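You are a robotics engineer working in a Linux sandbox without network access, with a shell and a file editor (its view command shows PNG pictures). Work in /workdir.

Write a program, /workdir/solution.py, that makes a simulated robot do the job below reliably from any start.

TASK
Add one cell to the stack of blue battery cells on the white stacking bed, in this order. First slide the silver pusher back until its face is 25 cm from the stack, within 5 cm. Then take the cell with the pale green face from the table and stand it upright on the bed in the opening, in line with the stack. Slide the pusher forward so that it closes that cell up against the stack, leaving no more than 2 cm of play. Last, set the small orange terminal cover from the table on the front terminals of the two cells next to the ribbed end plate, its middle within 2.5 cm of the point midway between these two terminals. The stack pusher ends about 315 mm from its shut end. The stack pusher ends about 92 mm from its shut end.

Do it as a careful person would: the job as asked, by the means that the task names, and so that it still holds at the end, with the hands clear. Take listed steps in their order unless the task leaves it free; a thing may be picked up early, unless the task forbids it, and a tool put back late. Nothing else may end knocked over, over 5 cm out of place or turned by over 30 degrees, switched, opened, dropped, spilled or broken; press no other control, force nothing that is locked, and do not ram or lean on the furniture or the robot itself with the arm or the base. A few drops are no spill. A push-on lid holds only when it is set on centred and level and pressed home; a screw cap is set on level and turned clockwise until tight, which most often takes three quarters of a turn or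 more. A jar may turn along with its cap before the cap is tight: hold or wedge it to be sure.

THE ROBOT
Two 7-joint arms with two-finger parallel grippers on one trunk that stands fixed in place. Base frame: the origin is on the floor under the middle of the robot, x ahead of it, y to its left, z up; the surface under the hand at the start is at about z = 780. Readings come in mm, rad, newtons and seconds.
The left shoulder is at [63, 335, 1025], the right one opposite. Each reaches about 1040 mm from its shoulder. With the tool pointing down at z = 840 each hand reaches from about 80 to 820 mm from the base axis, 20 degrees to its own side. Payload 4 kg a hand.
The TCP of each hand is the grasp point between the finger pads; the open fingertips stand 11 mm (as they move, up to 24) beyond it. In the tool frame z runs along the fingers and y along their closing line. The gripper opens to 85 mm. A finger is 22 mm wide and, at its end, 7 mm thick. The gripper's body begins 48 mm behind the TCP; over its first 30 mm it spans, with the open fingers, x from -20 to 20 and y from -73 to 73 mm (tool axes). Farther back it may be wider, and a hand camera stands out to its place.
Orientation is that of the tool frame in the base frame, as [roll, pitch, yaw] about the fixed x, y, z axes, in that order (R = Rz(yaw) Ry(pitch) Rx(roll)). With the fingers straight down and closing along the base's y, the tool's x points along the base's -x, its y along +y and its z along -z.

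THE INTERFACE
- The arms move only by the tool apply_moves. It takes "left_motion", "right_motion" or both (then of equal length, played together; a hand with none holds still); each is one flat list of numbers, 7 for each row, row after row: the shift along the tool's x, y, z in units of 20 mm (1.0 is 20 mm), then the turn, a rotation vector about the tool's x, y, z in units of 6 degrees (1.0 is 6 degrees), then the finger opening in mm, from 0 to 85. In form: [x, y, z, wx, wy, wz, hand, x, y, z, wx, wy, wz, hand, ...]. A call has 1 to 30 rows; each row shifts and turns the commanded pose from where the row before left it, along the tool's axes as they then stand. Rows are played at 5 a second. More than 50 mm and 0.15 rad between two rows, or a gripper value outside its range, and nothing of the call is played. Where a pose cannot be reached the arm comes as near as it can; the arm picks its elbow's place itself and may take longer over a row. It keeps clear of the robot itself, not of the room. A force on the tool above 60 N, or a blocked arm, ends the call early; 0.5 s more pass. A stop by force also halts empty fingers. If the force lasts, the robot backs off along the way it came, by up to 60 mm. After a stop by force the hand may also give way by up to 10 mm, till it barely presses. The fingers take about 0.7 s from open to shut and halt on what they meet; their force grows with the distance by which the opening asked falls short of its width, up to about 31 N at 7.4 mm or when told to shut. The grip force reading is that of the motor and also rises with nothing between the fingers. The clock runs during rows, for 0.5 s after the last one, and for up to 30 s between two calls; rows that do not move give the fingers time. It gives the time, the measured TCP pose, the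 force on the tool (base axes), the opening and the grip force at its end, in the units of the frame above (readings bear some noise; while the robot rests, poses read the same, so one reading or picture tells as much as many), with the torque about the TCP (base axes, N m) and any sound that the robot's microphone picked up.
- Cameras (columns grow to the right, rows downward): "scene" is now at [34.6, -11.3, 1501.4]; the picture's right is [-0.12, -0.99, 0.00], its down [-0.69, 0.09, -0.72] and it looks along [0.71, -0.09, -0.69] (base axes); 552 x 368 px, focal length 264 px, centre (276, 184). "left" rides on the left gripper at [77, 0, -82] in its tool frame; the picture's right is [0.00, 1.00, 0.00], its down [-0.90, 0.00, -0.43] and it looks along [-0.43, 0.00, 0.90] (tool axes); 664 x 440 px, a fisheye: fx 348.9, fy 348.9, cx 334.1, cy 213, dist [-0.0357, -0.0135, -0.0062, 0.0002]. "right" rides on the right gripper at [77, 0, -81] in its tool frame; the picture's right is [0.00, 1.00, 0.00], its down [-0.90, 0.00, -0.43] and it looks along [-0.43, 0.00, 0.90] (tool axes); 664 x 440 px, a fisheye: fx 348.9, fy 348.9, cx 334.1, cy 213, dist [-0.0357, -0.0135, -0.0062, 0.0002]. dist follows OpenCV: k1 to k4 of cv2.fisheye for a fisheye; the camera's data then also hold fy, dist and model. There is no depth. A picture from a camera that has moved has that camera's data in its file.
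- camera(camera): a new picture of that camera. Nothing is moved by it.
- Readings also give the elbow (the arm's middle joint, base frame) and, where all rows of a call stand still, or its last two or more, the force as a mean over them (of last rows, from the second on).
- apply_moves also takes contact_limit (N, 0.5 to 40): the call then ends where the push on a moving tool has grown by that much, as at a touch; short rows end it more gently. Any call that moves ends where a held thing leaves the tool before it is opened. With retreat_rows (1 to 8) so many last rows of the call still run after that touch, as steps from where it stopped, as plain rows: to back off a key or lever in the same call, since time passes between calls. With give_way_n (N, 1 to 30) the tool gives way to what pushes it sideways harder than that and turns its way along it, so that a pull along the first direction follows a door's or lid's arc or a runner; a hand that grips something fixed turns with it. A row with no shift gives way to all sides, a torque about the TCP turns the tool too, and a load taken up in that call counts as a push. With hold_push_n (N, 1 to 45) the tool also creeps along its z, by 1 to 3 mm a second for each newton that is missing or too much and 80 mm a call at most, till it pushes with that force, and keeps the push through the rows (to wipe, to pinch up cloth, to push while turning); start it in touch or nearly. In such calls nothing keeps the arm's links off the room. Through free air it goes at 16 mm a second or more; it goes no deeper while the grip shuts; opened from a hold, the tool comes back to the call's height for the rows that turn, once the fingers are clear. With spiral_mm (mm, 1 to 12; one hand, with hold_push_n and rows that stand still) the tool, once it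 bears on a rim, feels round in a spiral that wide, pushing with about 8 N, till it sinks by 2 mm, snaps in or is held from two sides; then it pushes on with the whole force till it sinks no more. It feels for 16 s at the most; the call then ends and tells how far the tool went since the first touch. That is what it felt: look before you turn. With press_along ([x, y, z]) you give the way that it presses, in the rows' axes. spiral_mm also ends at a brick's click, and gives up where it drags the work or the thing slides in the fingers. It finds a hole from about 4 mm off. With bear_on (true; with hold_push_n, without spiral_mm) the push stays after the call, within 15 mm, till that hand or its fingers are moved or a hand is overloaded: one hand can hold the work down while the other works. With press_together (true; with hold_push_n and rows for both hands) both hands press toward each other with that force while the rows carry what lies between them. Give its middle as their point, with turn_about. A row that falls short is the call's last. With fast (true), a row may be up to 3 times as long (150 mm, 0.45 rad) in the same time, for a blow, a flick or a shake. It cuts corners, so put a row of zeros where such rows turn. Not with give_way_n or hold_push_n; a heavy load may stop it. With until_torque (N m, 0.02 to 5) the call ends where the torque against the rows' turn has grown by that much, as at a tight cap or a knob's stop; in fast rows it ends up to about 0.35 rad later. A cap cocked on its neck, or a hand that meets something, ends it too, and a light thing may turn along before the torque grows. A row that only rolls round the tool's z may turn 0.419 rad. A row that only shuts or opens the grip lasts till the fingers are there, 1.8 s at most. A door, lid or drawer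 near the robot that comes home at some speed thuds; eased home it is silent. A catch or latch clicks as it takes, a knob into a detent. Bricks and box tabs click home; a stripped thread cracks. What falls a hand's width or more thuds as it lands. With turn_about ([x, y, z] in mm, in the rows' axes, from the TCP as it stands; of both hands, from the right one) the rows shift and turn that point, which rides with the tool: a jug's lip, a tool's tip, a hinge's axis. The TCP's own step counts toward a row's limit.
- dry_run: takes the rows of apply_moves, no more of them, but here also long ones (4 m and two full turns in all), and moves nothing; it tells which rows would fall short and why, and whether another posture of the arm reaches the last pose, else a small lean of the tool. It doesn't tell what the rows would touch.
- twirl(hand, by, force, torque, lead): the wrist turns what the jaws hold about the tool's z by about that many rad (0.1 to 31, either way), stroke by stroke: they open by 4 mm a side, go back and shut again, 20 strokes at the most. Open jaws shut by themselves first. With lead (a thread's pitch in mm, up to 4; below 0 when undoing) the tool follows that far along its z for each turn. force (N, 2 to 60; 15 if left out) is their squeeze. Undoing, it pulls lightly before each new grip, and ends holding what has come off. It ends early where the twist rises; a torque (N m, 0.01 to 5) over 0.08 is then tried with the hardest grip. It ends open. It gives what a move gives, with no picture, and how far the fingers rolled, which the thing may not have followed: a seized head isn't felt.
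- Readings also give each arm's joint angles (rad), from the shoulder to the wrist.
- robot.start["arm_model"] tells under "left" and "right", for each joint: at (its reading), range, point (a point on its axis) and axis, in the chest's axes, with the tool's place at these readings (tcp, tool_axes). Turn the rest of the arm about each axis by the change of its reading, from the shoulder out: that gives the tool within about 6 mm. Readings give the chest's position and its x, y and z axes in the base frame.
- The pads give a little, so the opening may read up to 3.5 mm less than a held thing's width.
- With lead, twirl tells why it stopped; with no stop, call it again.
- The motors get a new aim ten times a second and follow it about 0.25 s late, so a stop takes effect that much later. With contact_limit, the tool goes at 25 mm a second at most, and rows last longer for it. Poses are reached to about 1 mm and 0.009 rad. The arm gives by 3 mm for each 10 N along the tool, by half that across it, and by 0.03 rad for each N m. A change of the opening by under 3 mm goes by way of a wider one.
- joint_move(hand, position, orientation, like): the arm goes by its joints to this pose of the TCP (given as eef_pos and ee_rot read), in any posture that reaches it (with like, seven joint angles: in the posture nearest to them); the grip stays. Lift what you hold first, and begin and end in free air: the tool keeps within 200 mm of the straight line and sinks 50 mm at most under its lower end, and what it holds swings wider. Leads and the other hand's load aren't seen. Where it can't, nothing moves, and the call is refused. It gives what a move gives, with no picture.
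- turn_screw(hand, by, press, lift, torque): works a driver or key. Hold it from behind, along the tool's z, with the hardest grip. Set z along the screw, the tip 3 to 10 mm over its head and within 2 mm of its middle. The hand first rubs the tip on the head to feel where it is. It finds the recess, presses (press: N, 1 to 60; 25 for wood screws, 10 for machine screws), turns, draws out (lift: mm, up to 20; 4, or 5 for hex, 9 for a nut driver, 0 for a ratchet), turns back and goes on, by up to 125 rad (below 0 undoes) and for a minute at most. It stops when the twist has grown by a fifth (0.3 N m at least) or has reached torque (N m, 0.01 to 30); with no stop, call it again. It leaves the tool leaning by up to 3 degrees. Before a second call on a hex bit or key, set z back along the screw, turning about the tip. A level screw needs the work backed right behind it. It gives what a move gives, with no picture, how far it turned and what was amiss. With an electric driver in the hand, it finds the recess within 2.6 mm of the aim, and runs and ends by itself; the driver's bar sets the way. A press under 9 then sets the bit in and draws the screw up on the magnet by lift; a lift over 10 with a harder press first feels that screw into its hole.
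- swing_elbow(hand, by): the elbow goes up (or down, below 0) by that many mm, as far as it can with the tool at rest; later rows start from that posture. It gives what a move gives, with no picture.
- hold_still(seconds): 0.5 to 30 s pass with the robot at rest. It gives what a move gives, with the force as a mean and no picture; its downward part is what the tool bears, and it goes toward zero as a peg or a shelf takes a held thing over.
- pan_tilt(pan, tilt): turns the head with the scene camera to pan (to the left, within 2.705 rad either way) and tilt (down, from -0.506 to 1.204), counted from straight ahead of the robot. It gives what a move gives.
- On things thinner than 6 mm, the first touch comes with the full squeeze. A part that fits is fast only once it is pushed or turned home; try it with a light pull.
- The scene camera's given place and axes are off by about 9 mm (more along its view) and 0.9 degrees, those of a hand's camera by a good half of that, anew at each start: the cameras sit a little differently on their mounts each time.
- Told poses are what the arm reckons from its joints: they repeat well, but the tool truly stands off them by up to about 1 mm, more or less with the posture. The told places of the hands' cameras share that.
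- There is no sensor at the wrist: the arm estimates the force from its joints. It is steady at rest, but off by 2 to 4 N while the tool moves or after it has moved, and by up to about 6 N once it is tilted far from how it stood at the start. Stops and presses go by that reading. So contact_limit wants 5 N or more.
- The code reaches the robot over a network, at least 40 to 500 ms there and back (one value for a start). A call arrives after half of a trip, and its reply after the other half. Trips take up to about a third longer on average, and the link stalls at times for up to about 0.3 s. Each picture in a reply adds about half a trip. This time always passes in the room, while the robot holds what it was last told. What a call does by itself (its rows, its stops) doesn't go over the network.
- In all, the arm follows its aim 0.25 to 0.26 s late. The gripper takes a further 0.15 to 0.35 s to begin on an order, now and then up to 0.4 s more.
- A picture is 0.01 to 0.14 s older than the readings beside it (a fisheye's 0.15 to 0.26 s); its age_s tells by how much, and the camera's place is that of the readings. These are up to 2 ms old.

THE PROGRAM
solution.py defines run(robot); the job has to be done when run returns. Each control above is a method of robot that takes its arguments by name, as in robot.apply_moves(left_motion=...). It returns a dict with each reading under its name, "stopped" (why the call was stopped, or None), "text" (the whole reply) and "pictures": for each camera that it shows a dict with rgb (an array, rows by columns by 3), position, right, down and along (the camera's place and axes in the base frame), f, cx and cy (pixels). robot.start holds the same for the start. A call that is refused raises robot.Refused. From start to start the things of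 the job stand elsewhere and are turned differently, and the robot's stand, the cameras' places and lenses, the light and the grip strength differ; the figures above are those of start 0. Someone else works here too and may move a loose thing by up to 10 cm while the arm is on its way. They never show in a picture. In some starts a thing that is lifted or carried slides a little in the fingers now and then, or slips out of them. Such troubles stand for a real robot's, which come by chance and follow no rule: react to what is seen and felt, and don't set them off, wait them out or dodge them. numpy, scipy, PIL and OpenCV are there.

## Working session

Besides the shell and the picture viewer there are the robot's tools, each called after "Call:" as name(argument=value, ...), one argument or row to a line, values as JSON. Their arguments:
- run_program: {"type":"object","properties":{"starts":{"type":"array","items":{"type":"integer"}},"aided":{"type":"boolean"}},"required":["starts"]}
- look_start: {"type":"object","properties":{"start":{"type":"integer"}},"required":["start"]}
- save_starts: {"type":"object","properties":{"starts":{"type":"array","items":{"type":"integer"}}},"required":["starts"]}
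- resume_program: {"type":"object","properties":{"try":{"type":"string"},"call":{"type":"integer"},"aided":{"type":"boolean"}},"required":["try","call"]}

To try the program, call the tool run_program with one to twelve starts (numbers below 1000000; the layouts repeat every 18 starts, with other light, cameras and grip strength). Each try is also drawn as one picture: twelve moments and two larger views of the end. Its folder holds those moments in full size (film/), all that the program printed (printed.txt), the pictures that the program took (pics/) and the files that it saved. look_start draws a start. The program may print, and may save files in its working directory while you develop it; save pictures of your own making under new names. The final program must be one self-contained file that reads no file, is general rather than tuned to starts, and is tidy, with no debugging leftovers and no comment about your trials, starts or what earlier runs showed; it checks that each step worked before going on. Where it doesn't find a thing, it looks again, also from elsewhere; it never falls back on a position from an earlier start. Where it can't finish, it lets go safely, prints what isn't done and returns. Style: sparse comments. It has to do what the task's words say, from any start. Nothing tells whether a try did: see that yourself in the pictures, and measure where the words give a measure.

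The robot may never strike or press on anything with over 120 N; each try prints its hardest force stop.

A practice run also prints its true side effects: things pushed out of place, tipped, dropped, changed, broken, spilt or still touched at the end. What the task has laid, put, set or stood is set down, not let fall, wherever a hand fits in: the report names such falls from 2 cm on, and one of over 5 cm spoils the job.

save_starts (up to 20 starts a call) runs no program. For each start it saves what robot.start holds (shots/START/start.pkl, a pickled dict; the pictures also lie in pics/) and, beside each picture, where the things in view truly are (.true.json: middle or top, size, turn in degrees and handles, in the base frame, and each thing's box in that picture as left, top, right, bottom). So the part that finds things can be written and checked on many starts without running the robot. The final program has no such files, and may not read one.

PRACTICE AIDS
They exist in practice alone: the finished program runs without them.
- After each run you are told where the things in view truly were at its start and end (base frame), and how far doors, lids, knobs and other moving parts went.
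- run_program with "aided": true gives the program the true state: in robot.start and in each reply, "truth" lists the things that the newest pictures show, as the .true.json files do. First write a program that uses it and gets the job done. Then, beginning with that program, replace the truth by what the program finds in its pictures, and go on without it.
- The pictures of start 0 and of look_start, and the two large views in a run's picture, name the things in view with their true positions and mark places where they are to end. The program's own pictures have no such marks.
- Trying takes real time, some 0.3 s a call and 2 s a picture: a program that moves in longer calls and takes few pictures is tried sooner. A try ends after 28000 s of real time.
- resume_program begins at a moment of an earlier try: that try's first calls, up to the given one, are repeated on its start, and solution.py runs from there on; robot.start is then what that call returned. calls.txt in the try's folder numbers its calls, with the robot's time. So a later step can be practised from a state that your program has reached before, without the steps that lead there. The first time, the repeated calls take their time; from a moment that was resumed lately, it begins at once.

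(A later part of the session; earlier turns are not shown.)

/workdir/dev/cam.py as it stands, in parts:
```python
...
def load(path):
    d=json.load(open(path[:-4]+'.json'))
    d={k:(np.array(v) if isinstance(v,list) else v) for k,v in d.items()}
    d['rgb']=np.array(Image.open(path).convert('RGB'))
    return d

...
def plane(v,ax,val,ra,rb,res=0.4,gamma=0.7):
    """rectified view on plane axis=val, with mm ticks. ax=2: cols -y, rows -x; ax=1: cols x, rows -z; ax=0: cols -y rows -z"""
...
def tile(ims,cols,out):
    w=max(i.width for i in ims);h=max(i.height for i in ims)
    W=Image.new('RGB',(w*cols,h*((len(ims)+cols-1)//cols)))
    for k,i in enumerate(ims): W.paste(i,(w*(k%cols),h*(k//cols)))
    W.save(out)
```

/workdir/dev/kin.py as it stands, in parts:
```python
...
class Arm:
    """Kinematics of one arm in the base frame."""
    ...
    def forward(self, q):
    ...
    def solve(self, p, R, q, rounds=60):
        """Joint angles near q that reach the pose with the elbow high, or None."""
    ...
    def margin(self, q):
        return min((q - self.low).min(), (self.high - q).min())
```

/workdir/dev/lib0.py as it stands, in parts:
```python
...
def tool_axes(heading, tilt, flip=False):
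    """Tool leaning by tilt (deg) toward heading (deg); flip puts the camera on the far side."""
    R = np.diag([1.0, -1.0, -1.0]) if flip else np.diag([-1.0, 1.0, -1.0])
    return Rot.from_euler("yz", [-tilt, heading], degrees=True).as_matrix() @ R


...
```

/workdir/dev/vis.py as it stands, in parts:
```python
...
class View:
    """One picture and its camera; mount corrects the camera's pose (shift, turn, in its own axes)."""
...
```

Call:
resume_program(
  try="runs/004_start0",
  call=28,
)

```text
start 0: the program crashed; ended at 60 s after 0 calls; force stops 0; side effects: belt cell padded is still touched; picture: runs/006_start0/film.png
truly, at the start (base frame, mm): stack pusher middle [738.0, 81.0, 899.0], slid to -80.0 (shut 90.0, open -500.0); green-faced battery cell middle [414.0, 89.0, 827.0], turned 109.0 degrees; stacking bed middle [891.0, 307.0, 872.0], turned -90.0 degrees; terminal cover middle [431.0, -199.0, 786.0], turned 94.0 degrees; first two front terminals top [776.0, -221.0, 973.0], turned -90.0 degrees; bolt middle [452.0, -350.0, 789.0], turned -90.0 degrees
truly, at the end (base frame, mm): stack pusher middle [738.0, 226.0, 899.0], slid to -225.0 (shut 90.0, open -500.0); green-faced battery cell middle [570.0, -3.0, 1037.0], turned 180.0 degrees; stacking bed middle [891.0, 307.0, 872.0], turned -90.0 degrees; terminal cover middle [431.0, -199.0, 786.0], turned 94.0 degrees; first two front terminals top [776.0, -221.0, 973.0], turned -90.0 degrees; bolt middle [452.0, -350.0, 789.0], turned -90.0 degrees; battery cell middle [900.0, -126.0, 922.0], turned 180.0 degrees; battery cell middle [900.0, -153.0, 922.0], turned 180.0 degrees; pusher back button middle [510.0, -580.0, 832.0], slid to -0.0 (shut 0.0,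 open 5.0); battery cell middle [901.0, -180.0, 922.0], turned 180.0 degrees; battery cell middle [900.0, -207.0, 922.0], turned 0.0 degrees; battery cell middle [900.0, -123.0, 831.0], turned -90.0 degrees; battery cell middle [901.0, -235.0, 926.0], turned 0.0 degrees; stack press button middle [510.0, -635.0, 832.0], slid to -0.0 (shut 0.0, open 5.0); hold-down clamp middle [900.0, -283.0, 1026.0], slid to -0.0 (shut 0.0, open 10.0)
truly, parts that move: stack pusher slides from 90 (shut) to -500 (open) mm: -80 at the start, -225 to -80 on the way, -225 at the end; pusher back button slides from 0 (shut) to 5 (open) mm: -0 at the start, -0 to -0 on the way, -0 at the end; stack press button slides from 0 (shut) to 5 (open) mm: -0 at the start, -0 to -0 on the way, -0 at the end; hold-down clamp slides from 0 (shut) to 10 (open) mm: -0 at the start, -0 to -0 on the way, -0 at the end
Traceback (most recent call last):
  File "solution.py", line 114, in run
    T={t['name']:t for t in robot.start['truth']}
                            ~~~~~~~~~~~^^^^^^^^^
KeyError: 'truth'
```

```bash
cd /workdir; grep -v "^right_\|^chest\|^head\|^left_[egjwf]\|^clock" runs/006_start0/printed.txt | cut -c1-200
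```

```text
Traceback (most recent call last):
  File "solution.py", line 114, in run
    T={t['name']:t for t in robot.start['truth']}
                            ~~~~~~~~~~~^^^^^^^^^
KeyError: 'truth'
```

Call:
resume_program(
  try="runs/004_start0",
  call=28,
  aided=true,
)

```text
start 0: the program ran to its end; ended at 100 s after 22 calls; force stops 0; side effects: belt cell padded is still touched; picture: runs/007_start0/film.png
truly, at the start (base frame, mm): stack pusher middle [738.0, 81.0, 899.0], slid to -80.0 (shut 90.0, open -500.0); green-faced battery cell middle [414.0, 89.0, 827.0], turned 109.0 degrees; stacking bed middle [891.0, 307.0, 872.0], turned -90.0 degrees; terminal cover middle [431.0, -199.0, 786.0], turned 94.0 degrees; first two front terminals top [776.0, -221.0, 973.0], turned -90.0 degrees; bolt middle [452.0, -350.0, 789.0], turned -90.0 degrees
truly, at the end (base frame, mm): stack pusher middle [738.0, 226.0, 899.0], slid to -225.0 (shut 90.0, open -500.0); green-faced battery cell middle [652.0, -2.0, 958.0], turned 180.0 degrees; stacking bed middle [891.0, 307.0, 872.0], turned -90.0 degrees; terminal cover middle [431.0, -199.0, 786.0], turned 94.0 degrees; first two front terminals top [776.0, -221.0, 973.0], turned -90.0 degrees; battery cell middle [900.0, -126.0, 922.0], turned 180.0 degrees; battery cell middle [900.0, -153.0, 922.0], turned 180.0 degrees; battery cell middle [901.0, -180.0, 922.0], turned 180.0 degrees; battery cell middle [900.0, -123.0, 831.0], turned -90.0 degrees; battery cell middle [900.0, -207.0, 922.0], turned 0.0 degrees; battery cell middle [901.0, -235.0, 926.0], turned 0.0 degrees; bolt middle [452.0, -350.0, 789.0], turned -90.0 degrees; ribbed end plate middle [901.0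, -264.0, 914.0], turned -90.0 degrees; hold-down clamp middle [900.0, -283.0, 1026.0], slid to -0.0 (shut 0.0, open 10.0); pusher back button middle [510.0, -580.0, 832.0], slid to -0.0 (shut 0.0, open 5.0); stack press button middle [510.0, -635.0, 832.0], slid to -0.0 (shut 0.0, open 5.0)
truly, parts that move: stack pusher slides from 90 (shut) to -500 (open) mm: -80 at the start, -225 to -80 on the way, -225 at the end; pusher back button slides from 0 (shut) to 5 (open) mm: -0 at the start, -0 to -0 on the way, -0 at the end; stack press button slides from 0 (shut) to 5 (open) mm: -0 at the start, -0 to -0 on the way, -0 at the end; hold-down clamp slides from 0 (shut) to 10 (open) mm: -0 at the start, -0 to -0 on the way, -0 at the end
joints allow a turn about the tool's z of: [1.222, -5.411]
chest position: [0.3, 0.2, 1024.9]
chest axes: [[1.0, 0.0, -0.0002], [0.0, 1.0, 0.0], [0.0002, 0.0, 1.0]]
head pan, tilt: [-0.124, 0.768]
stops so far: 2
stopped in row 3 (left hand): the arm was blocked; the commanded pose is now the measured one
left go [ 640.    -3.  1005.1] -> [639.9  -2.9 999.6] rot err 0.9 F [-2.3, 0.3, -13.5] q [0.483, 0.625, -0.478, 1.682, -1.546, -0.873, 1.206] w 26.4 t 84.9
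left go [ 660   -3 1080] -> [ 659.3   -2.3 1080. ] rot err 0.2 F [-1.7, 0.2, -14.8] q [0.408, 0.557, -0.567, 1.529, -1.716, -0.908, 1.48] w 26.4 t 86.4
swing [463.1, 282.1, 1135.0] [0.154, 1.319, -1.951, 1.518, -0.778, -1.937, 1.785] None
left go [ 720   -3 1080] -> [ 719.7   -2.8 1079.2] rot err 0.2 F [-1.4, -0.8, -15.9] q [0.12, 1.269, -1.827, 1.344, -0.846, -1.719, 1.838] w 26.4 t 92.8
left go [ 735   -3 1080] -> [ 735.4   -2.8 1079.9] rot err 0.3 F [-1.9, 0.4, -13.9] q [0.122, 1.269, -1.817, 1.293, -0.845, -1.679, 1.869] w 26.4 t 93.7
left go [ 750   -3 1080] -> [ 750.4   -2.5 1067.8] rot err 1.2 F [-0.2, 0.5, -13.3] q [0.133, 1.295, -1.822, 1.239, -0.827, -1.658, 1.913] w 26.4 t 95.5
stopped stopped in row 3 (left hand): the arm was blocked; the commanded pose is now the measured one
left go [ 765   -3 1080] -> [767.2  -3.8 991.3] rot err 6.6 F [-3.1, -1.8, -11.0] q [0.143, 1.403, -1.817, 1.182, -0.812, -1.621, 1.936] w 26.4 t 97.1
clock: 97.1
left_eef_pos: [767.2, -3.8, 991.3]
left_ee_rot: [-3.119, -0.845, -0.01]
left_ft_force: [-3.1, -1.8, -11.0]
left_wrist_torque: [-0.23, -0.12, 0.18]
left_grip_width: 26.4
left_grasp_force: 31.0
left_joint angles: [0.143, 1.403, -1.817, 1.182, -0.812, -1.621, 1.936]
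left_elbow: [472.0, 284.1, 1100.8]
right_eef_pos: [400.1, -350.0, 1149.5]
right_ee_rot: [-3.142, -0.349, 0.003]
right_ft_force: [0.2, 0.8, -1.3]
right_wrist_torque: [-0.09, -0.06, -0.03]
right_grip_width: 85.2
right_grasp_force: 0.2
right_joint angles: [0.202, -0.202, 0.222, 1.758, 0.038, 1.232, 0.021]
right_elbow: [-20.0, -352.0, 1437.0]
left joints allow a turn about the tool's z of: [1.222, -5.76]
chest position: [0.3, 0.2, 1024.9]
chest axes: [[1.0, 0.0, -0.0003], [0.0, 1.0, 0.0], [0.0003, 0.0, 1.0]]
head pan, tilt: [-0.124, 0.768]
stops so far: 3
stopped in row 3 (left hand): the arm was blocked; the commanded pose is now the measured one
left go [ 640.    -3.  1006.3] -> [ 640.9   -2.9 1000. ] rot err 0.4 F [-2.0, 0.1, -14.3] q [0.103, 1.264, -1.649, 1.67, -0.934, -1.784, 1.484] w 26.4 t 99.8
```

```bash
cd /workdir; grep -v "^right_\|^chest\|^head\|^left_[egjwf]\|^clock" runs/007_start0/printed.txt | cut -c1-200 | head -40
```

```text
left go [ 660   -3 1080] -> [ 660.2   -2.6 1078.7] rot err 0.4 F [-3.1, -0.1, -14.6] q [0.23, 0.67, -0.92, 1.52, -1.539, -1.112, 1.457] w 26.4 t 61.6
left go [ 720   -3 1080] -> [ 719.    -4.  1081.8] rot err 0.1 F [-1.8, 0.8, -14.9] q [0.213, 0.768, -0.932, 1.339, -1.529, -1.091, 1.609] w 26.4 t 64.8
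left go [ 735   -3 1080] -> [ 734.6   -2.8 1080.4] rot err 0.1 F [-1.8, 1.2, -15.2] q [0.213, 0.792, -0.923, 1.295, -1.527, -1.077, 1.642] w 26.4 t 65.9
left go [ 750   -3 1080] -> [ 750.    -2.6 1079.5] rot err 0.2 F [-3.1, -1.6, -14.1] q [0.216, 0.817, -0.916, 1.241, -1.532, -1.066, 1.684] w 26.4 t 67.6
left go [ 765   -3 1080] -> [ 765.6   -3.3 1077.7] rot err 0.5 F [-1.3, 1.2, -14.8] q [0.215, 0.841, -0.913, 1.197, -1.532, -1.044, 1.724] w 26.4 t 68.6
stopped stopped in row 2 (left hand): the arm was blocked; the commanded pose is now the measured one
left go [ 780   -3 1080] -> [779.5  -4.5 990.2] rot err 6.6 F [-2.3, 3.0, -11.2] q [0.236, 0.976, -0.89, 1.134, -1.55, -1.044, 1.756] w 26.4 t 70.0
left joints allow a turn about the tool's z of: [1.222, -4.712]
stops so far: 1
stopped in row 2 (left hand): the arm was blocked; the commanded pose is now the measured one
left go [ 640.    -3.  1005.2] -> [ 640.3   -2.  1047.8] rot err 3.8 F [-1.0, 1.5, -13.9] q [0.248, 0.688, -0.908, 1.677, -1.381, -1.136, 1.218] w 26.4 t 72.2
left go [ 660   -3 1080] -> [ 659.2   -4.4 1081.4] rot err 0.4 F [-2.5, -0.1, -16.0] q [0.222, 0.674, -0.941, 1.518, -1.538, -1.117, 1.468] w 26.4 t 73.3
swing [262.9, 247.1, 1383.9] [0.417, 0.557, -0.559, 1.524, -1.719, -0.906, 1.487] None
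left go [ 720   -3 1080] -> [ 720.6   -2.9 1078.5] rot err 0.2 F [-1.3, 1.3, -15.2] q [0.377, 0.656, -0.548, 1.356, -1.738, -0.869, 1.618] w 26.4 t 78.0
left go [ 735   -3 1080] -> [ 735.5   -2.4 1080. ] rot err 0.5 F [-1.8, 0.9, -15.5] q [0.374, 0.684, -0.55, 1.297, -1.758, -0.878, 1.662] w 26.4 t 79.1
left go [ 750   -3 1080] -> [ 749.8   -2.9 1079.9] rot err 0.4 F [-2.7, 2.8, -15.9] q [0.363, 0.707, -0.552, 1.26, -1.758, -0.86, 1.695] w 26.4 t 80.0
left go [ 765   -3 1080] -> [ 765.8   -3.3 1064.9] rot err 1.2 F [-1.5, 0.5, -12.7] q [0.361, 0.759, -0.555, 1.194, -1.775, -0.874, 1.745] w 26.4 t 81.0
stopped stopped in row 3 (left hand): the arm was blocked; the commanded pose is now the measured one
left go [ 780   -3 1080] -> [776.4  -3.  990.1] rot err 7.1 F [0.2, 0.5, -10.3] q [0.356, 0.873, -0.553, 1.15, -1.805, -0.867, 1.787] w 26.4 t 82.2
left joints allow a turn about the tool's z of: [1.222, -5.411]
stops so far: 2
stopped in row 3 (left hand): the arm was blocked; the commanded pose is now the measured one
left go [ 640.    -3.  1005.1] -> [639.9  -2.9 999.6] rot err 0.9 F [-2.3, 0.3, -13.5] q [0.483, 0.625, -0.478, 1.682, -1.546, -0.873, 1.206] w 26.4 t 84.9
left go [ 660   -3 1080] -> [ 659.3   -2.3 1080. ] rot err 0.2 F [-1.7, 0.2, -14.8] q [0.408, 0.557, -0.567, 1.529, -1.716, -0.908, 1.48] w 26.4 t 86.4
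swing [463.1, 282.1, 1135.0] [0.154, 1.319, -1.951, 1.518, -0.778, -1.937, 1.785] None
left go [ 720   -3 1080] -> [ 719.7   -2.8 1079.2] rot err 0.2 F [-1.4, -0.8, -15.9] q [0.12, 1.269, -1.827, 1.344, -0.846, -1.719, 1.838] w 26.4 t 92.8
left go [ 735   -3 1080] -> [ 735.4   -2.8 1079.9] rot err 0.3 F [-1.9, 0.4, -13.9] q [0.122, 1.269, -1.817, 1.293, -0.845, -1.679, 1.869] w 26.4 t 93.7
left go [ 750   -3 1080] -> [ 750.4   -2.5 1067.8] rot err 1.2 F [-0.2, 0.5, -13.3] q [0.133, 1.295, -1.822, 1.239, -0.827, -1.658, 1.913] w 26.4 t 95.5
stopped stopped in row 3 (left hand): the arm was blocked; the commanded pose is now the measured one
left go [ 765   -3 1080] -> [767.2  -3.8 991.3] rot err 6.6 F [-3.1, -1.8, -11.0] q [0.143, 1.403, -1.817, 1.182, -0.812, -1.621, 1.936] w 26.4 t 97.1
left joints allow a turn about the tool's z of: [1.222, -5.76]
stops so far: 3
stopped in row 3 (left hand): the arm was blocked; the commanded pose is now the measured one
left go [ 640.    -3.  1006.3] -> [ 640.9   -2.9 1000. ] rot err 0.4 F [-2.0, 0.1, -14.3] q [0.103, 1.264, -1.649, 1.67, -0.934, -1.784, 1.484] w 26.4 t 99.8
```

```bash
cd /workdir/dev; cat > t7.py <<'E'
import pickle,numpy as np
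from kin import *
from lib0 import tool_axes
np.set_printoptions(precision=2,suppress=True,linewidth=200)
d=pickle.load(open('../shots/0/start.pkl','rb'))
A={h:Arm(d,h) for h in('left','right')}
def tq(a,q,mg=1.2):
    tcp,R,P,ax=a.forward(np.array(q))
    z=R[:,2]
    ms=[(1.16,(P[1]+P[2])/2),(1.16,P[2]+0.55*(P[3]-P[2])),(0.93,P[3]+0.37*(P[4]-P[3])),(0.68,P[4]+0.6*(P[5]-P[4])),(0.68,P[5]+45*z),(0.5,P[5]+135*z),(mg,tcp-95*z)]
    f=lambda p:abs(np.cross(p-P[1],[0,0,-1.])@ax[1])/1000
    return sum(m*9.81*f(p) for m,p in ms), f(tcp+8*np.array([1,0,0]))
for n,q in [('ok',[0.216, 0.817, -0.916, 1.241, -1.532, -1.066, 1.684]),('edge',[0.215, 0.841, -0.913, 1.197, -1.532, -1.044, 1.724]),('ok',[0.363, 0.707, -0.552, 1.26, -1.758, -0.86, 1.695]),('sag15',[0.361, 0.759, -0.555, 1.194, -1.775, -0.874, 1.745]),('ok',[0.122, 1.269, -1.817, 1.293, -0.845, -1.679, 1.869]),('sag12',[0.133, 1.295, -1.822, 1.239, -0.827, -1.658, 1.913]),('cannot lift',[0.215, 0.925, -0.911, 1.267, -1.51, -1.059, 1.646]),('ok',[0.223, 0.801, -0.88, 1.408, -1.456, -1.051, 1.492]),('lift slow',[0.248, 0.688, -0.908, 1.677, -1.381, -1.136, 1.218])]:
    o,l=tq(A['left'],q);print(n,round(o,1),round(l,3),round(o+15.7*l,1))
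def best(h,p,R):
    a=A[h];out=[]
    for q7 in(-1,1):
      for q5,q6 in ((0,1.2),(1.5,1)):
        q=a.solve(np.array(p,float),R,[0.5,0.6,0,1.2,q5,q6,q7])
        if q is not None: out.append((a.margin(q),q))
    return max(out,key=lambda o:o[0])[1] if out else None
lim=sum(np.array(tq(A['left'],[0.215, 0.841, -0.913, 1.197, -1.532, -1.044, 1.724]))*[1,15.7])
for h,sx,y in [('right',0,-90),('right',0,-40),('right',0,10),('left',0,10),('left',0,-40),('left',50,10),('right',50,10)]:
    for t in (40,55):
      s=''
      for x,z in ((690,1000),(740,1000),(795,990),(892,968),(770,990),(770,965)):
        q=best(h,(x+sx,y,z),tool_axes(0,t,True))
        if q is None: s+='   --- ';continue
        o,l=tq(A[h],q); s+=' %6.1f'%((lim-o)/l)
      print(h,sx,y,t,s)
E
python3 t7.py; cat > t8.py <<'E'
from cam import load,tile,plane,tri
from vis import *
P='../runs/003_start0/pics/'
M=np.load('mount0.npy')
V={n:View(load(P+n+'.png'),M[int('right' in n)]) for n in '006_right 020_right 023_right 029_left 032_left'.split()}
tile([plane(V[n],2,902,(60,-180),(800,580),0.45,1.3) for n in V],3,'../pics/a.png')
E
python3 t8.py
```

```text
ok 24.3 0.753 36.1
edge 24.9 0.768 36.9
ok 24.4 0.77 36.5
sag15 25.3 0.785 37.6
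ok 25.0 0.718 36.3
sag12 25.7 0.736 37.2
cannot lift 25.2 0.752 37.0
ok 23.3 0.725 34.7
lift slow 20.2 0.652 30.4
right 0 -90 40    22.6   18.2   14.0    7.5   15.9   15.5
right 0 -90 55    23.9   19.7   15.5   10.1   17.3   17.0
right 0 -40 40    20.2   16.6   12.5    6.4   14.3   14.1
right 0 -40 55    21.6   17.8   13.9    8.7   15.6   15.3
right 0 10 40    17.8   14.6   10.9   ---    12.5   12.4
right 0 10 55    19.2   15.8   14.4    7.3   13.8   13.5
left 0 10 40    18.7   15.4   11.5    5.6   13.2   13.1
left 0 10 55    20.1   16.6   15.6    7.8   14.5   14.2
left 0 -40 40    16.8   13.3    9.8   ---    11.3   11.2
left 0 -40 55    17.7   14.5   12.6    6.4   14.8   15.3
left 50 10 40    15.4   11.9    8.4   ---     9.9    9.9
left 50 10 55    16.6   15.9   11.0    5.1   13.1   13.4
right 50 10 40    14.6   11.2    7.8   ---     9.3    9.3
right 50 10 55    15.8   14.7   10.3    4.6   12.2   12.4
```

View /workdir/pics/a.png

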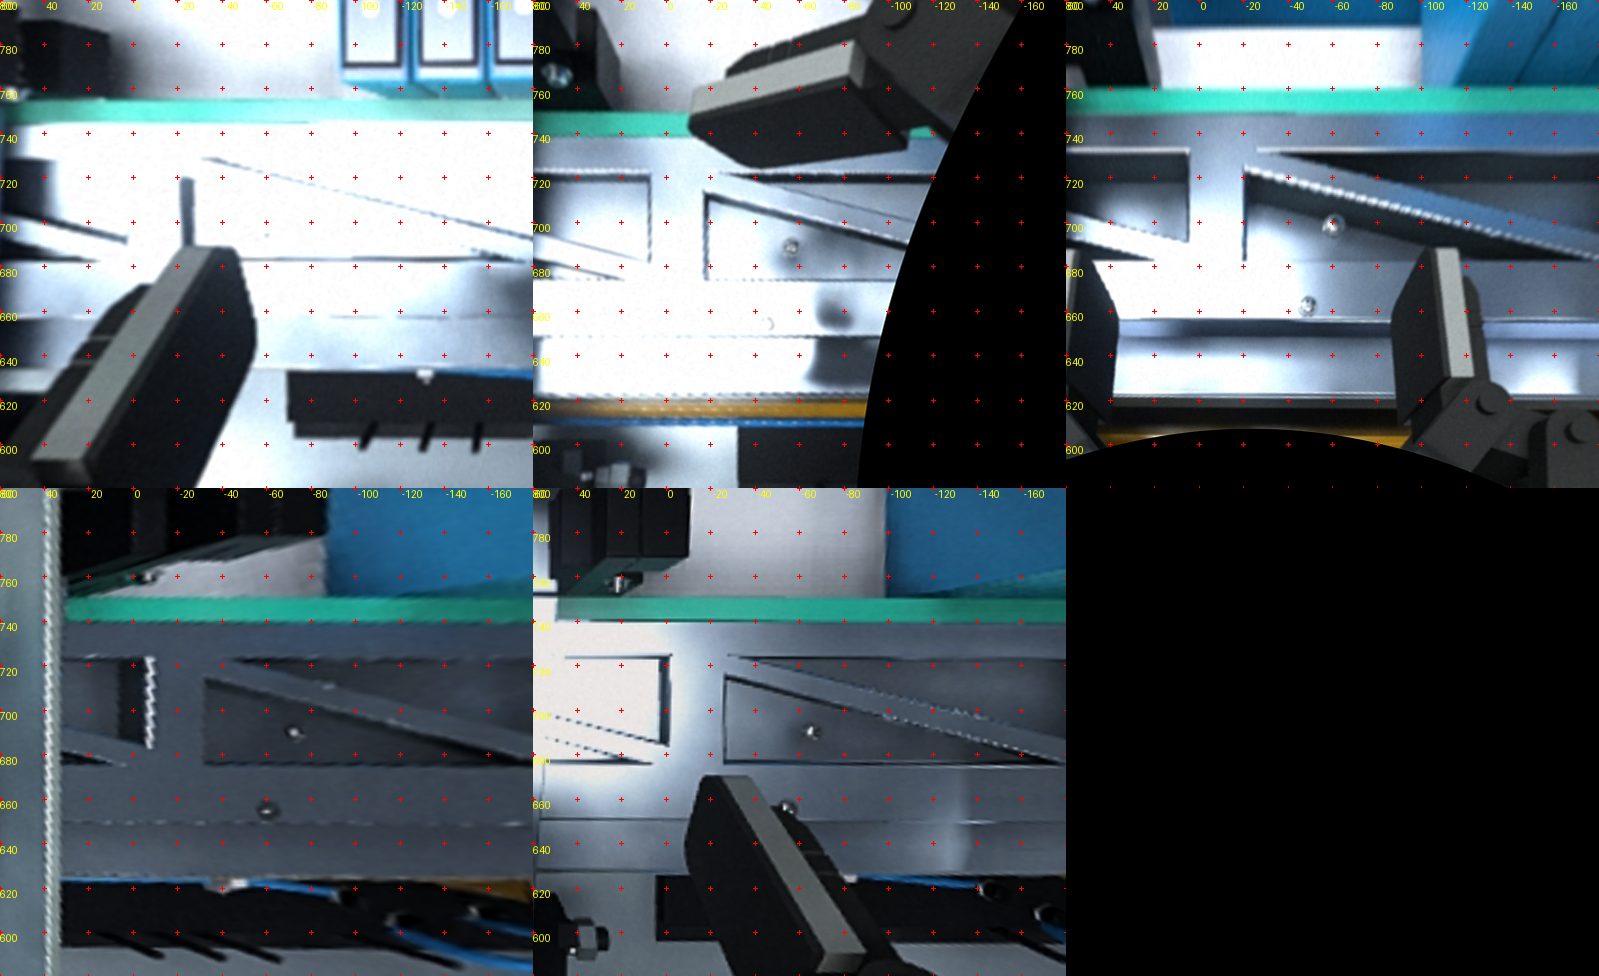

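```bash
cd /workdir/dev; cat > p0_head.py <<'E'
"""Adds a cell to the battery stack: pusher back, cell in, pusher forward, terminal cover on.

Lengths are in mm, angles in degrees. The left hand works the pusher; the right hand looks and carries.
"""
import cv2
import numpy as np
from scipy.optimize import least_squares
from scipy.spatial.transform import Rotation as Rot

UP = np.array([0.0, 0.0, 1.0])
TABLE = 780.0

CELL_LENGTH, CELL_WIDTH, CELL_HEIGHT = 300.0, 26.0, 95.0
TERMINAL_OUT, TERMINAL_RISE = 125.0, 4.0
PITCH = 27.0
COVER_LENGTH, COVER_WIDTH, COVER_HEIGHT = 47.0, 26.0, 12.0

CAMERA_IN_TOOL = np.array([77.0, 0.0, -81.5])
CAMERA_LEAN = 25.5


class Failed(Exception):
    pass


def axes(yaw):
    """Rows: level direction of the yaw, its left, up."""
    return Rot.from_euler("z", yaw, degrees=True).as_matrix().T


def bearing(v):
    return np.degrees(np.arctan2(v[1], v[0]))


def wrap(angle, period=360.0):
    return (angle + period / 2) % period - period / 2


def leaning(heading, lean):
    """Tool axes: fingers leaning from straight down toward the heading, camera on top."""
    return Rot.from_euler("yz", [-lean, heading], degrees=True).as_matrix() @ np.diag([1.0, -1.0, -1.0])


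def viewing(target, heading, slant, distance):
    """Tool pose whose camera faces the target from that far, slanted from the vertical."""
    R = leaning(heading, slant + CAMERA_LEAN)
    return np.asarray(target) - distance * leaning(heading, slant)[:, 2] - R @ CAMERA_IN_TOOL, R

E
cat > p1_arm.py <<'E'

# ---------------------------------------------------------------- arms

def spin(axis, angle):
    x, y, z = axis
    K = np.array([[0, -z, y], [z, 0, -x], [-y, x, 0]])
    return np.eye(3) + np.sin(angle) * K + (1 - np.cos(angle)) * K @ K


class Kinematics:
    def __init__(self, start, name):
        model, chest = start["arm_model"][name], np.array(start["chest position"], float)
        self.at = np.array(model["at"])
        self.low, self.high = np.array(model["range"]).T
        self.points = np.array(model["point"]) + chest
        self.axes = np.array(model["axis"]) / np.linalg.norm(model["axis"], axis=1)[:, None]
        self.tcp = np.array(model["tcp"]) + chest
        self.tool = Rot.from_matrix(np.array(model["tool_axes"]).T).as_matrix()
        self.outward = np.sign(self.points[1, 1])

    def forward(self, q):
        R, t = np.eye(3), np.zeros(3)
        points, spins = np.empty((7, 3)), np.empty((7, 3))
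        for i in range(7):
            points[i], spins[i] = R @ self.points[i] + t, R @ self.axes[i]
            R = R @ spin(self.axes[i], q[i] - self.at[i])
            t = points[i] - R @ self.points[i]
        return R @ self.tcp + t, R @ self.tool, points, spins

    def solve(self, p, R, q, rounds=50):
        """Joint angles near q that reach the pose with the elbow high, or None."""
        q = np.array(q, float)
        for k in range(rounds):
            tcp, tool, points, spins = self.forward(q)
            miss = np.r_[(p - tcp) / 300, Rot.from_matrix(R @ tool.T).as_rotvec()]
            J = np.vstack([np.cross(spins, tcp - points).T / 300, spins.T])
            inverse = J.T @ np.linalg.inv(J @ J.T + 1e-3 * np.eye(6))
            pull = np.zeros(7)
            if k < rounds - 8:
                pull[:3] = np.cross(spins[:3], points[3] - points[:3]) @ [0, 0.3 * self.outward, 1] / 1500
                pull += 0.5 * (np.maximum(self.low + 0.4 - q, 0) - np.maximum(q - self.high + 0.4, 0))
            dq = inverse @ (miss - J @ pull) + pull
            q = np.clip(q + dq * min(1, 0.4 / (np.abs(dq).max() + 1e-9)), self.low, self.high)
        return q if np.linalg.norm(miss) < 0.005 else None

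    def margin(self, q):
        return min((q - self.low).min(), (self.high - q).min())

    def postures(self, p, R):
        """Postures that reach the pose, the most comfortable first."""
        seeds = [[0.4, 0.5, 0, 1.4, roll, 1.1, turn] for roll in (-1.2, 0, 1.2) for turn in (-1.8, 0, 1.8)]
        found = []
        for q in (self.solve(p, R, seed) for seed in seeds):
            if q is not None and all(np.abs(q - other).max() > 0.5 for other in found):
                found.append(q)
        return sorted(found, key=lambda q: 0.1 * abs(q[4]) + 0.1 * (q[5] < 0) - min(self.margin(q), 0.35)
                      - self.forward(q)[2][3, 2] / 1000)


class Hand:
    """One arm. p and R are its measured pose, aim its commanded one."""

    def __init__(self, robot, name):
        self.robot, self.name = robot, name
        self.arm = Kinematics(robot.start, name)
        self.mount = np.zeros(6)
        self.read(robot.start)
        self.aim = self.p, self.R
        self.opening = min(85.0, self.width)

    def read(self, reply):
        self.p = np.array(reply[self.name + "_eef_pos"], float)
        self.R = Rot.from_euler("xyz", reply[self.name + "_ee_rot"]).as_matrix()
        self.q = np.array(reply[self.name + "_joint angles"], float)
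        self.force = np.array(reply[self.name + "_ft_force"], float)
        self.width = reply[self.name + "_grip_width"]
        self.stopped = reply["stopped"]
        if self.stopped:
            self.aim = self.p, self.R
        print("   .", self.name, reply["clock"], self.p, "off", (self.p - getattr(self, "aim", [self.p])[0]).round(1), "F", self.force, "w", self.width, self.q.round(1), self.stopped or "")  # DEV

    def rows(self, poses, step, turn):
        p, R = self.aim
        for goal, Q in poses:
            w = Rot.from_matrix(R.T @ Q).as_rotvec()
            n = int(np.ceil(max(np.linalg.norm(goal - p) / step, np.degrees(np.linalg.norm(w)) / turn, 1)))
            shift, roll = (goal - p) / n, Rot.from_rotvec(w / n).as_matrix()
            for _ in range(n):
                row = [*(R.T @ shift / 20), *(np.degrees(w / n) / 6), self.opening]
                p, R = p + shift, R @ roll
                yield [float(v) for v in row], (p, R)

    def move(self, *poses, step=40.0, turn=7.0, **options):
        """Straight lines through the poses; tells whether they were played to the end."""
        rows = list(self.rows(poses, step, turn))
        for i in range(0, len(rows), 30):
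            part = rows[i:i + 30]
            self.aim = part[-1][1]
            self.read(self.robot.apply_moves(**{self.name + "_motion": sum((r for r, _ in part), [])}, **options))
            if self.stopped:
                return False
        return True

    def shift(self, by, **options):
        return self.move((self.aim[0] + by, self.aim[1]), **options)

    def rest(self, rows=3):
        return self.move(*[self.aim] * rows)

    def grip(self, opening):
        self.opening = opening
        self.rest()

    def near(self, p, R, within=3.0):
        return np.linalg.norm(self.p - p) < within and Rot.from_matrix(self.R.T @ R).magnitude() < within / 150

    def travel(self, p, R):
        """Through free air to a pose, in a comfortable posture; tells whether it got there."""
        for q in self.arm.postures(p, R):
            try:
                reply = self.robot.joint_move(hand=self.name, position=p.tolist(), like=q.tolist(),
                                              orientation=Rot.from_matrix(R).as_euler("xyz").tolist())
            except self.robot.Refused as why:
                print("   refused", why, q.round(1))  # DEV
                continue
            self.aim = p, R
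            self.read(reply)
            if self.near(p, R, 5.0):
                return True
            self.aim = self.p, self.R
        return False

    def look(self):
        self.rest(1)
        reply = self.robot.camera(camera=self.name)
        print("   truth", [(t["name"][:9], t.get("centre"), t.get("now"), t.get("yaw"), t.get("tilt")) for t in reply.get("truth", []) if t["name"][:7] in ("green-f", "stack p", "termina") and "button" not in t["name"]])  # DEV
        return View(reply["pictures"][self.name], self.mount)

E
cat > p2_vis.py <<'E'

# ---------------------------------------------------------------- pictures

class View:
    """A fisheye picture; mount corrects its camera's pose (shift and turn, in the camera's axes)."""

    def __init__(self, pic, mount):
        self.pic, self.rgb = pic, pic["rgb"]
        told = np.array([pic["right"], pic["down"], pic["along"]], float)
        self.p = np.array(pic["position"], float) + mount[:3] @ told
        self.R = Rot.from_rotvec(mount[3:], degrees=True).as_matrix() @ told
        self.f, self.c, self.k = np.array([pic["f"], pic["fy"]]), np.array([pic["cx"], pic["cy"]]), pic["dist"]

    def bend(self, t):
        return 1 + t ** 2 * (self.k[0] + t ** 2 * (self.k[1] + t ** 2 * (self.k[2] + t ** 2 * self.k[3])))

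    def project(self, points):
        v = (np.asarray(points, float) - self.p) @ self.R.T
        r = np.hypot(v[..., :1], v[..., 1:2]) + 1e-9
        t = np.minimum(np.arctan2(r, v[..., 2:]), 1.3)
        return v[..., :2] * t * self.bend(t) / r * self.f + self.c

    def ray(self, pixels):
        m = (np.asarray(pixels, float) - self.c) / self.f
        t = r = np.hypot(m[..., :1], m[..., 1:]) + 1e-9
        for _ in range(10):
            t = r / self.bend(t)
        return np.concatenate([m * np.sin(t) / r, np.cos(t)], -1) @ self.R

    def at_height(self, pixels, z):
        d = self.ray(pixels)
        return self.p + d * (z - self.p[2]) / np.minimum(d[..., 2:], -1e-3)

    def flatten(self, grid):
        pixels = self.project(grid).astype(np.float32)
        return cv2.remap(self.rgb, pixels[..., 0], pixels[..., 1], cv2.INTER_LINEAR).astype(np.float32)


def patch(centre, frame, along, across, step=1.0):
    """Grid of points round the centre; its rows follow frame[0], its columns frame[1]."""
    i, j = np.arange(-along, along + step / 2, step), np.arange(-across, across + step / 2, step)
    return np.asarray(centre, float) + i[:, None, None] * frame[0] + j[None, :, None] * frame[1]


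def correlate(image, pattern, noise=3.0):
    pattern, size = pattern - pattern.mean(), pattern.shape[::-1]
    spread = np.maximum(cv2.blur(image * image, size) - cv2.blur(image, size) ** 2, 0)
    return cv2.filter2D(image, -1, pattern / pattern.std() / pattern.size) / np.sqrt(spread + noise ** 2)


def find_terminals(view, grid, least=0.8):
    """Terminals (a white dot on a plain, dark-edged pad) lying along a 1 mm grid's rows, the clearest first."""
    grey = view.flatten(grid).mean(2)
    u, v = np.mgrid[-12:13, -6:7]
    dot = correlate(grey, np.clip((4.3 - np.hypot(u, v)) / 2, 0, 1).astype(np.float32))
    ends = cv2.erode(cv2.blur(grey, (11, 1)), np.ones((9, 1)))
    sides = cv2.erode(cv2.blur(grey, (1, 21)), np.ones((1, 5)))
    rim = np.max([np.roll(ends, 20, 0), np.roll(ends, -20, 0), np.roll(sides, 10, 1), np.roll(sides, -10, 1)], 0)
    score = dot * np.clip(8 * (1 - rim / (cv2.GaussianBlur(grey, (0, 0), 1) + 1)), 0, 1)
    peaks = (score > least) & (score == cv2.dilate(score, np.ones((31, 19))))
    found = []
    for i, j in sorted(np.argwhere(peaks[1:-1, 1:-1]) + 1, key=lambda at: -score[tuple(at)]):
        point = grid[i, j].copy()
        for (a, b, c), way in ((dot[i - 1:i + 2, j], grid[1, 0]), (dot[i, j - 1:j + 2], grid[0, 1])):
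            point += (way - grid[0, 0]) * np.clip((c - a) / (2 * (2 * b - a - c) + 1e-9), -1, 1)
        found.append(point)
    return np.reshape(found, (-1, 3))

E
cat > e5.py <<'E'

def run(robot):
    left, right = Hand(robot, "left"), Hand(robot, "right")
    left.travel(np.array([400, 430, 1170.]), leaning(0, 25))
    T = {t['name']: t for t in robot.start['truth']}
    S = np.array(T['stacking bed']['centre']) + [9, -487, 101.]
    right.travel(*viewing([800, -150, 973.], 0, 25, 360)); right.look()
    for off, hd, sl, d in [((-25, 0, 0), 0, 25, 300), ((-25, 0, 0), 50, 30, 300), ((-70, 0, 0), -50, 30, 310), ((-110, 0, 0), 0, 0, 270), ((-90, 0, 0), 0, 50, 330)]:
        p, R = viewing(S + off, hd, sl, d)
        print(p.round(), right.travel(p, R)); right.look()
    for y in (150, 220):
        p, R = viewing(S + [-125, y, 0], 0, 20, 260)
        print(p.round(), right.travel(p, R)); right.look()
    for tgt, hd, sl, d in [([430, 60, 875.], 20, 10, 470), ([400, -150, 800.], 0, 5, 500)]:
        p, R = viewing(tgt, hd, sl, d)
        print(p.round(), right.travel(p, R)); right.look()
E
cat p0_head.py p1_arm.py p2_vis.py e5.py > ../solution.py
```

```text
(no output)
```

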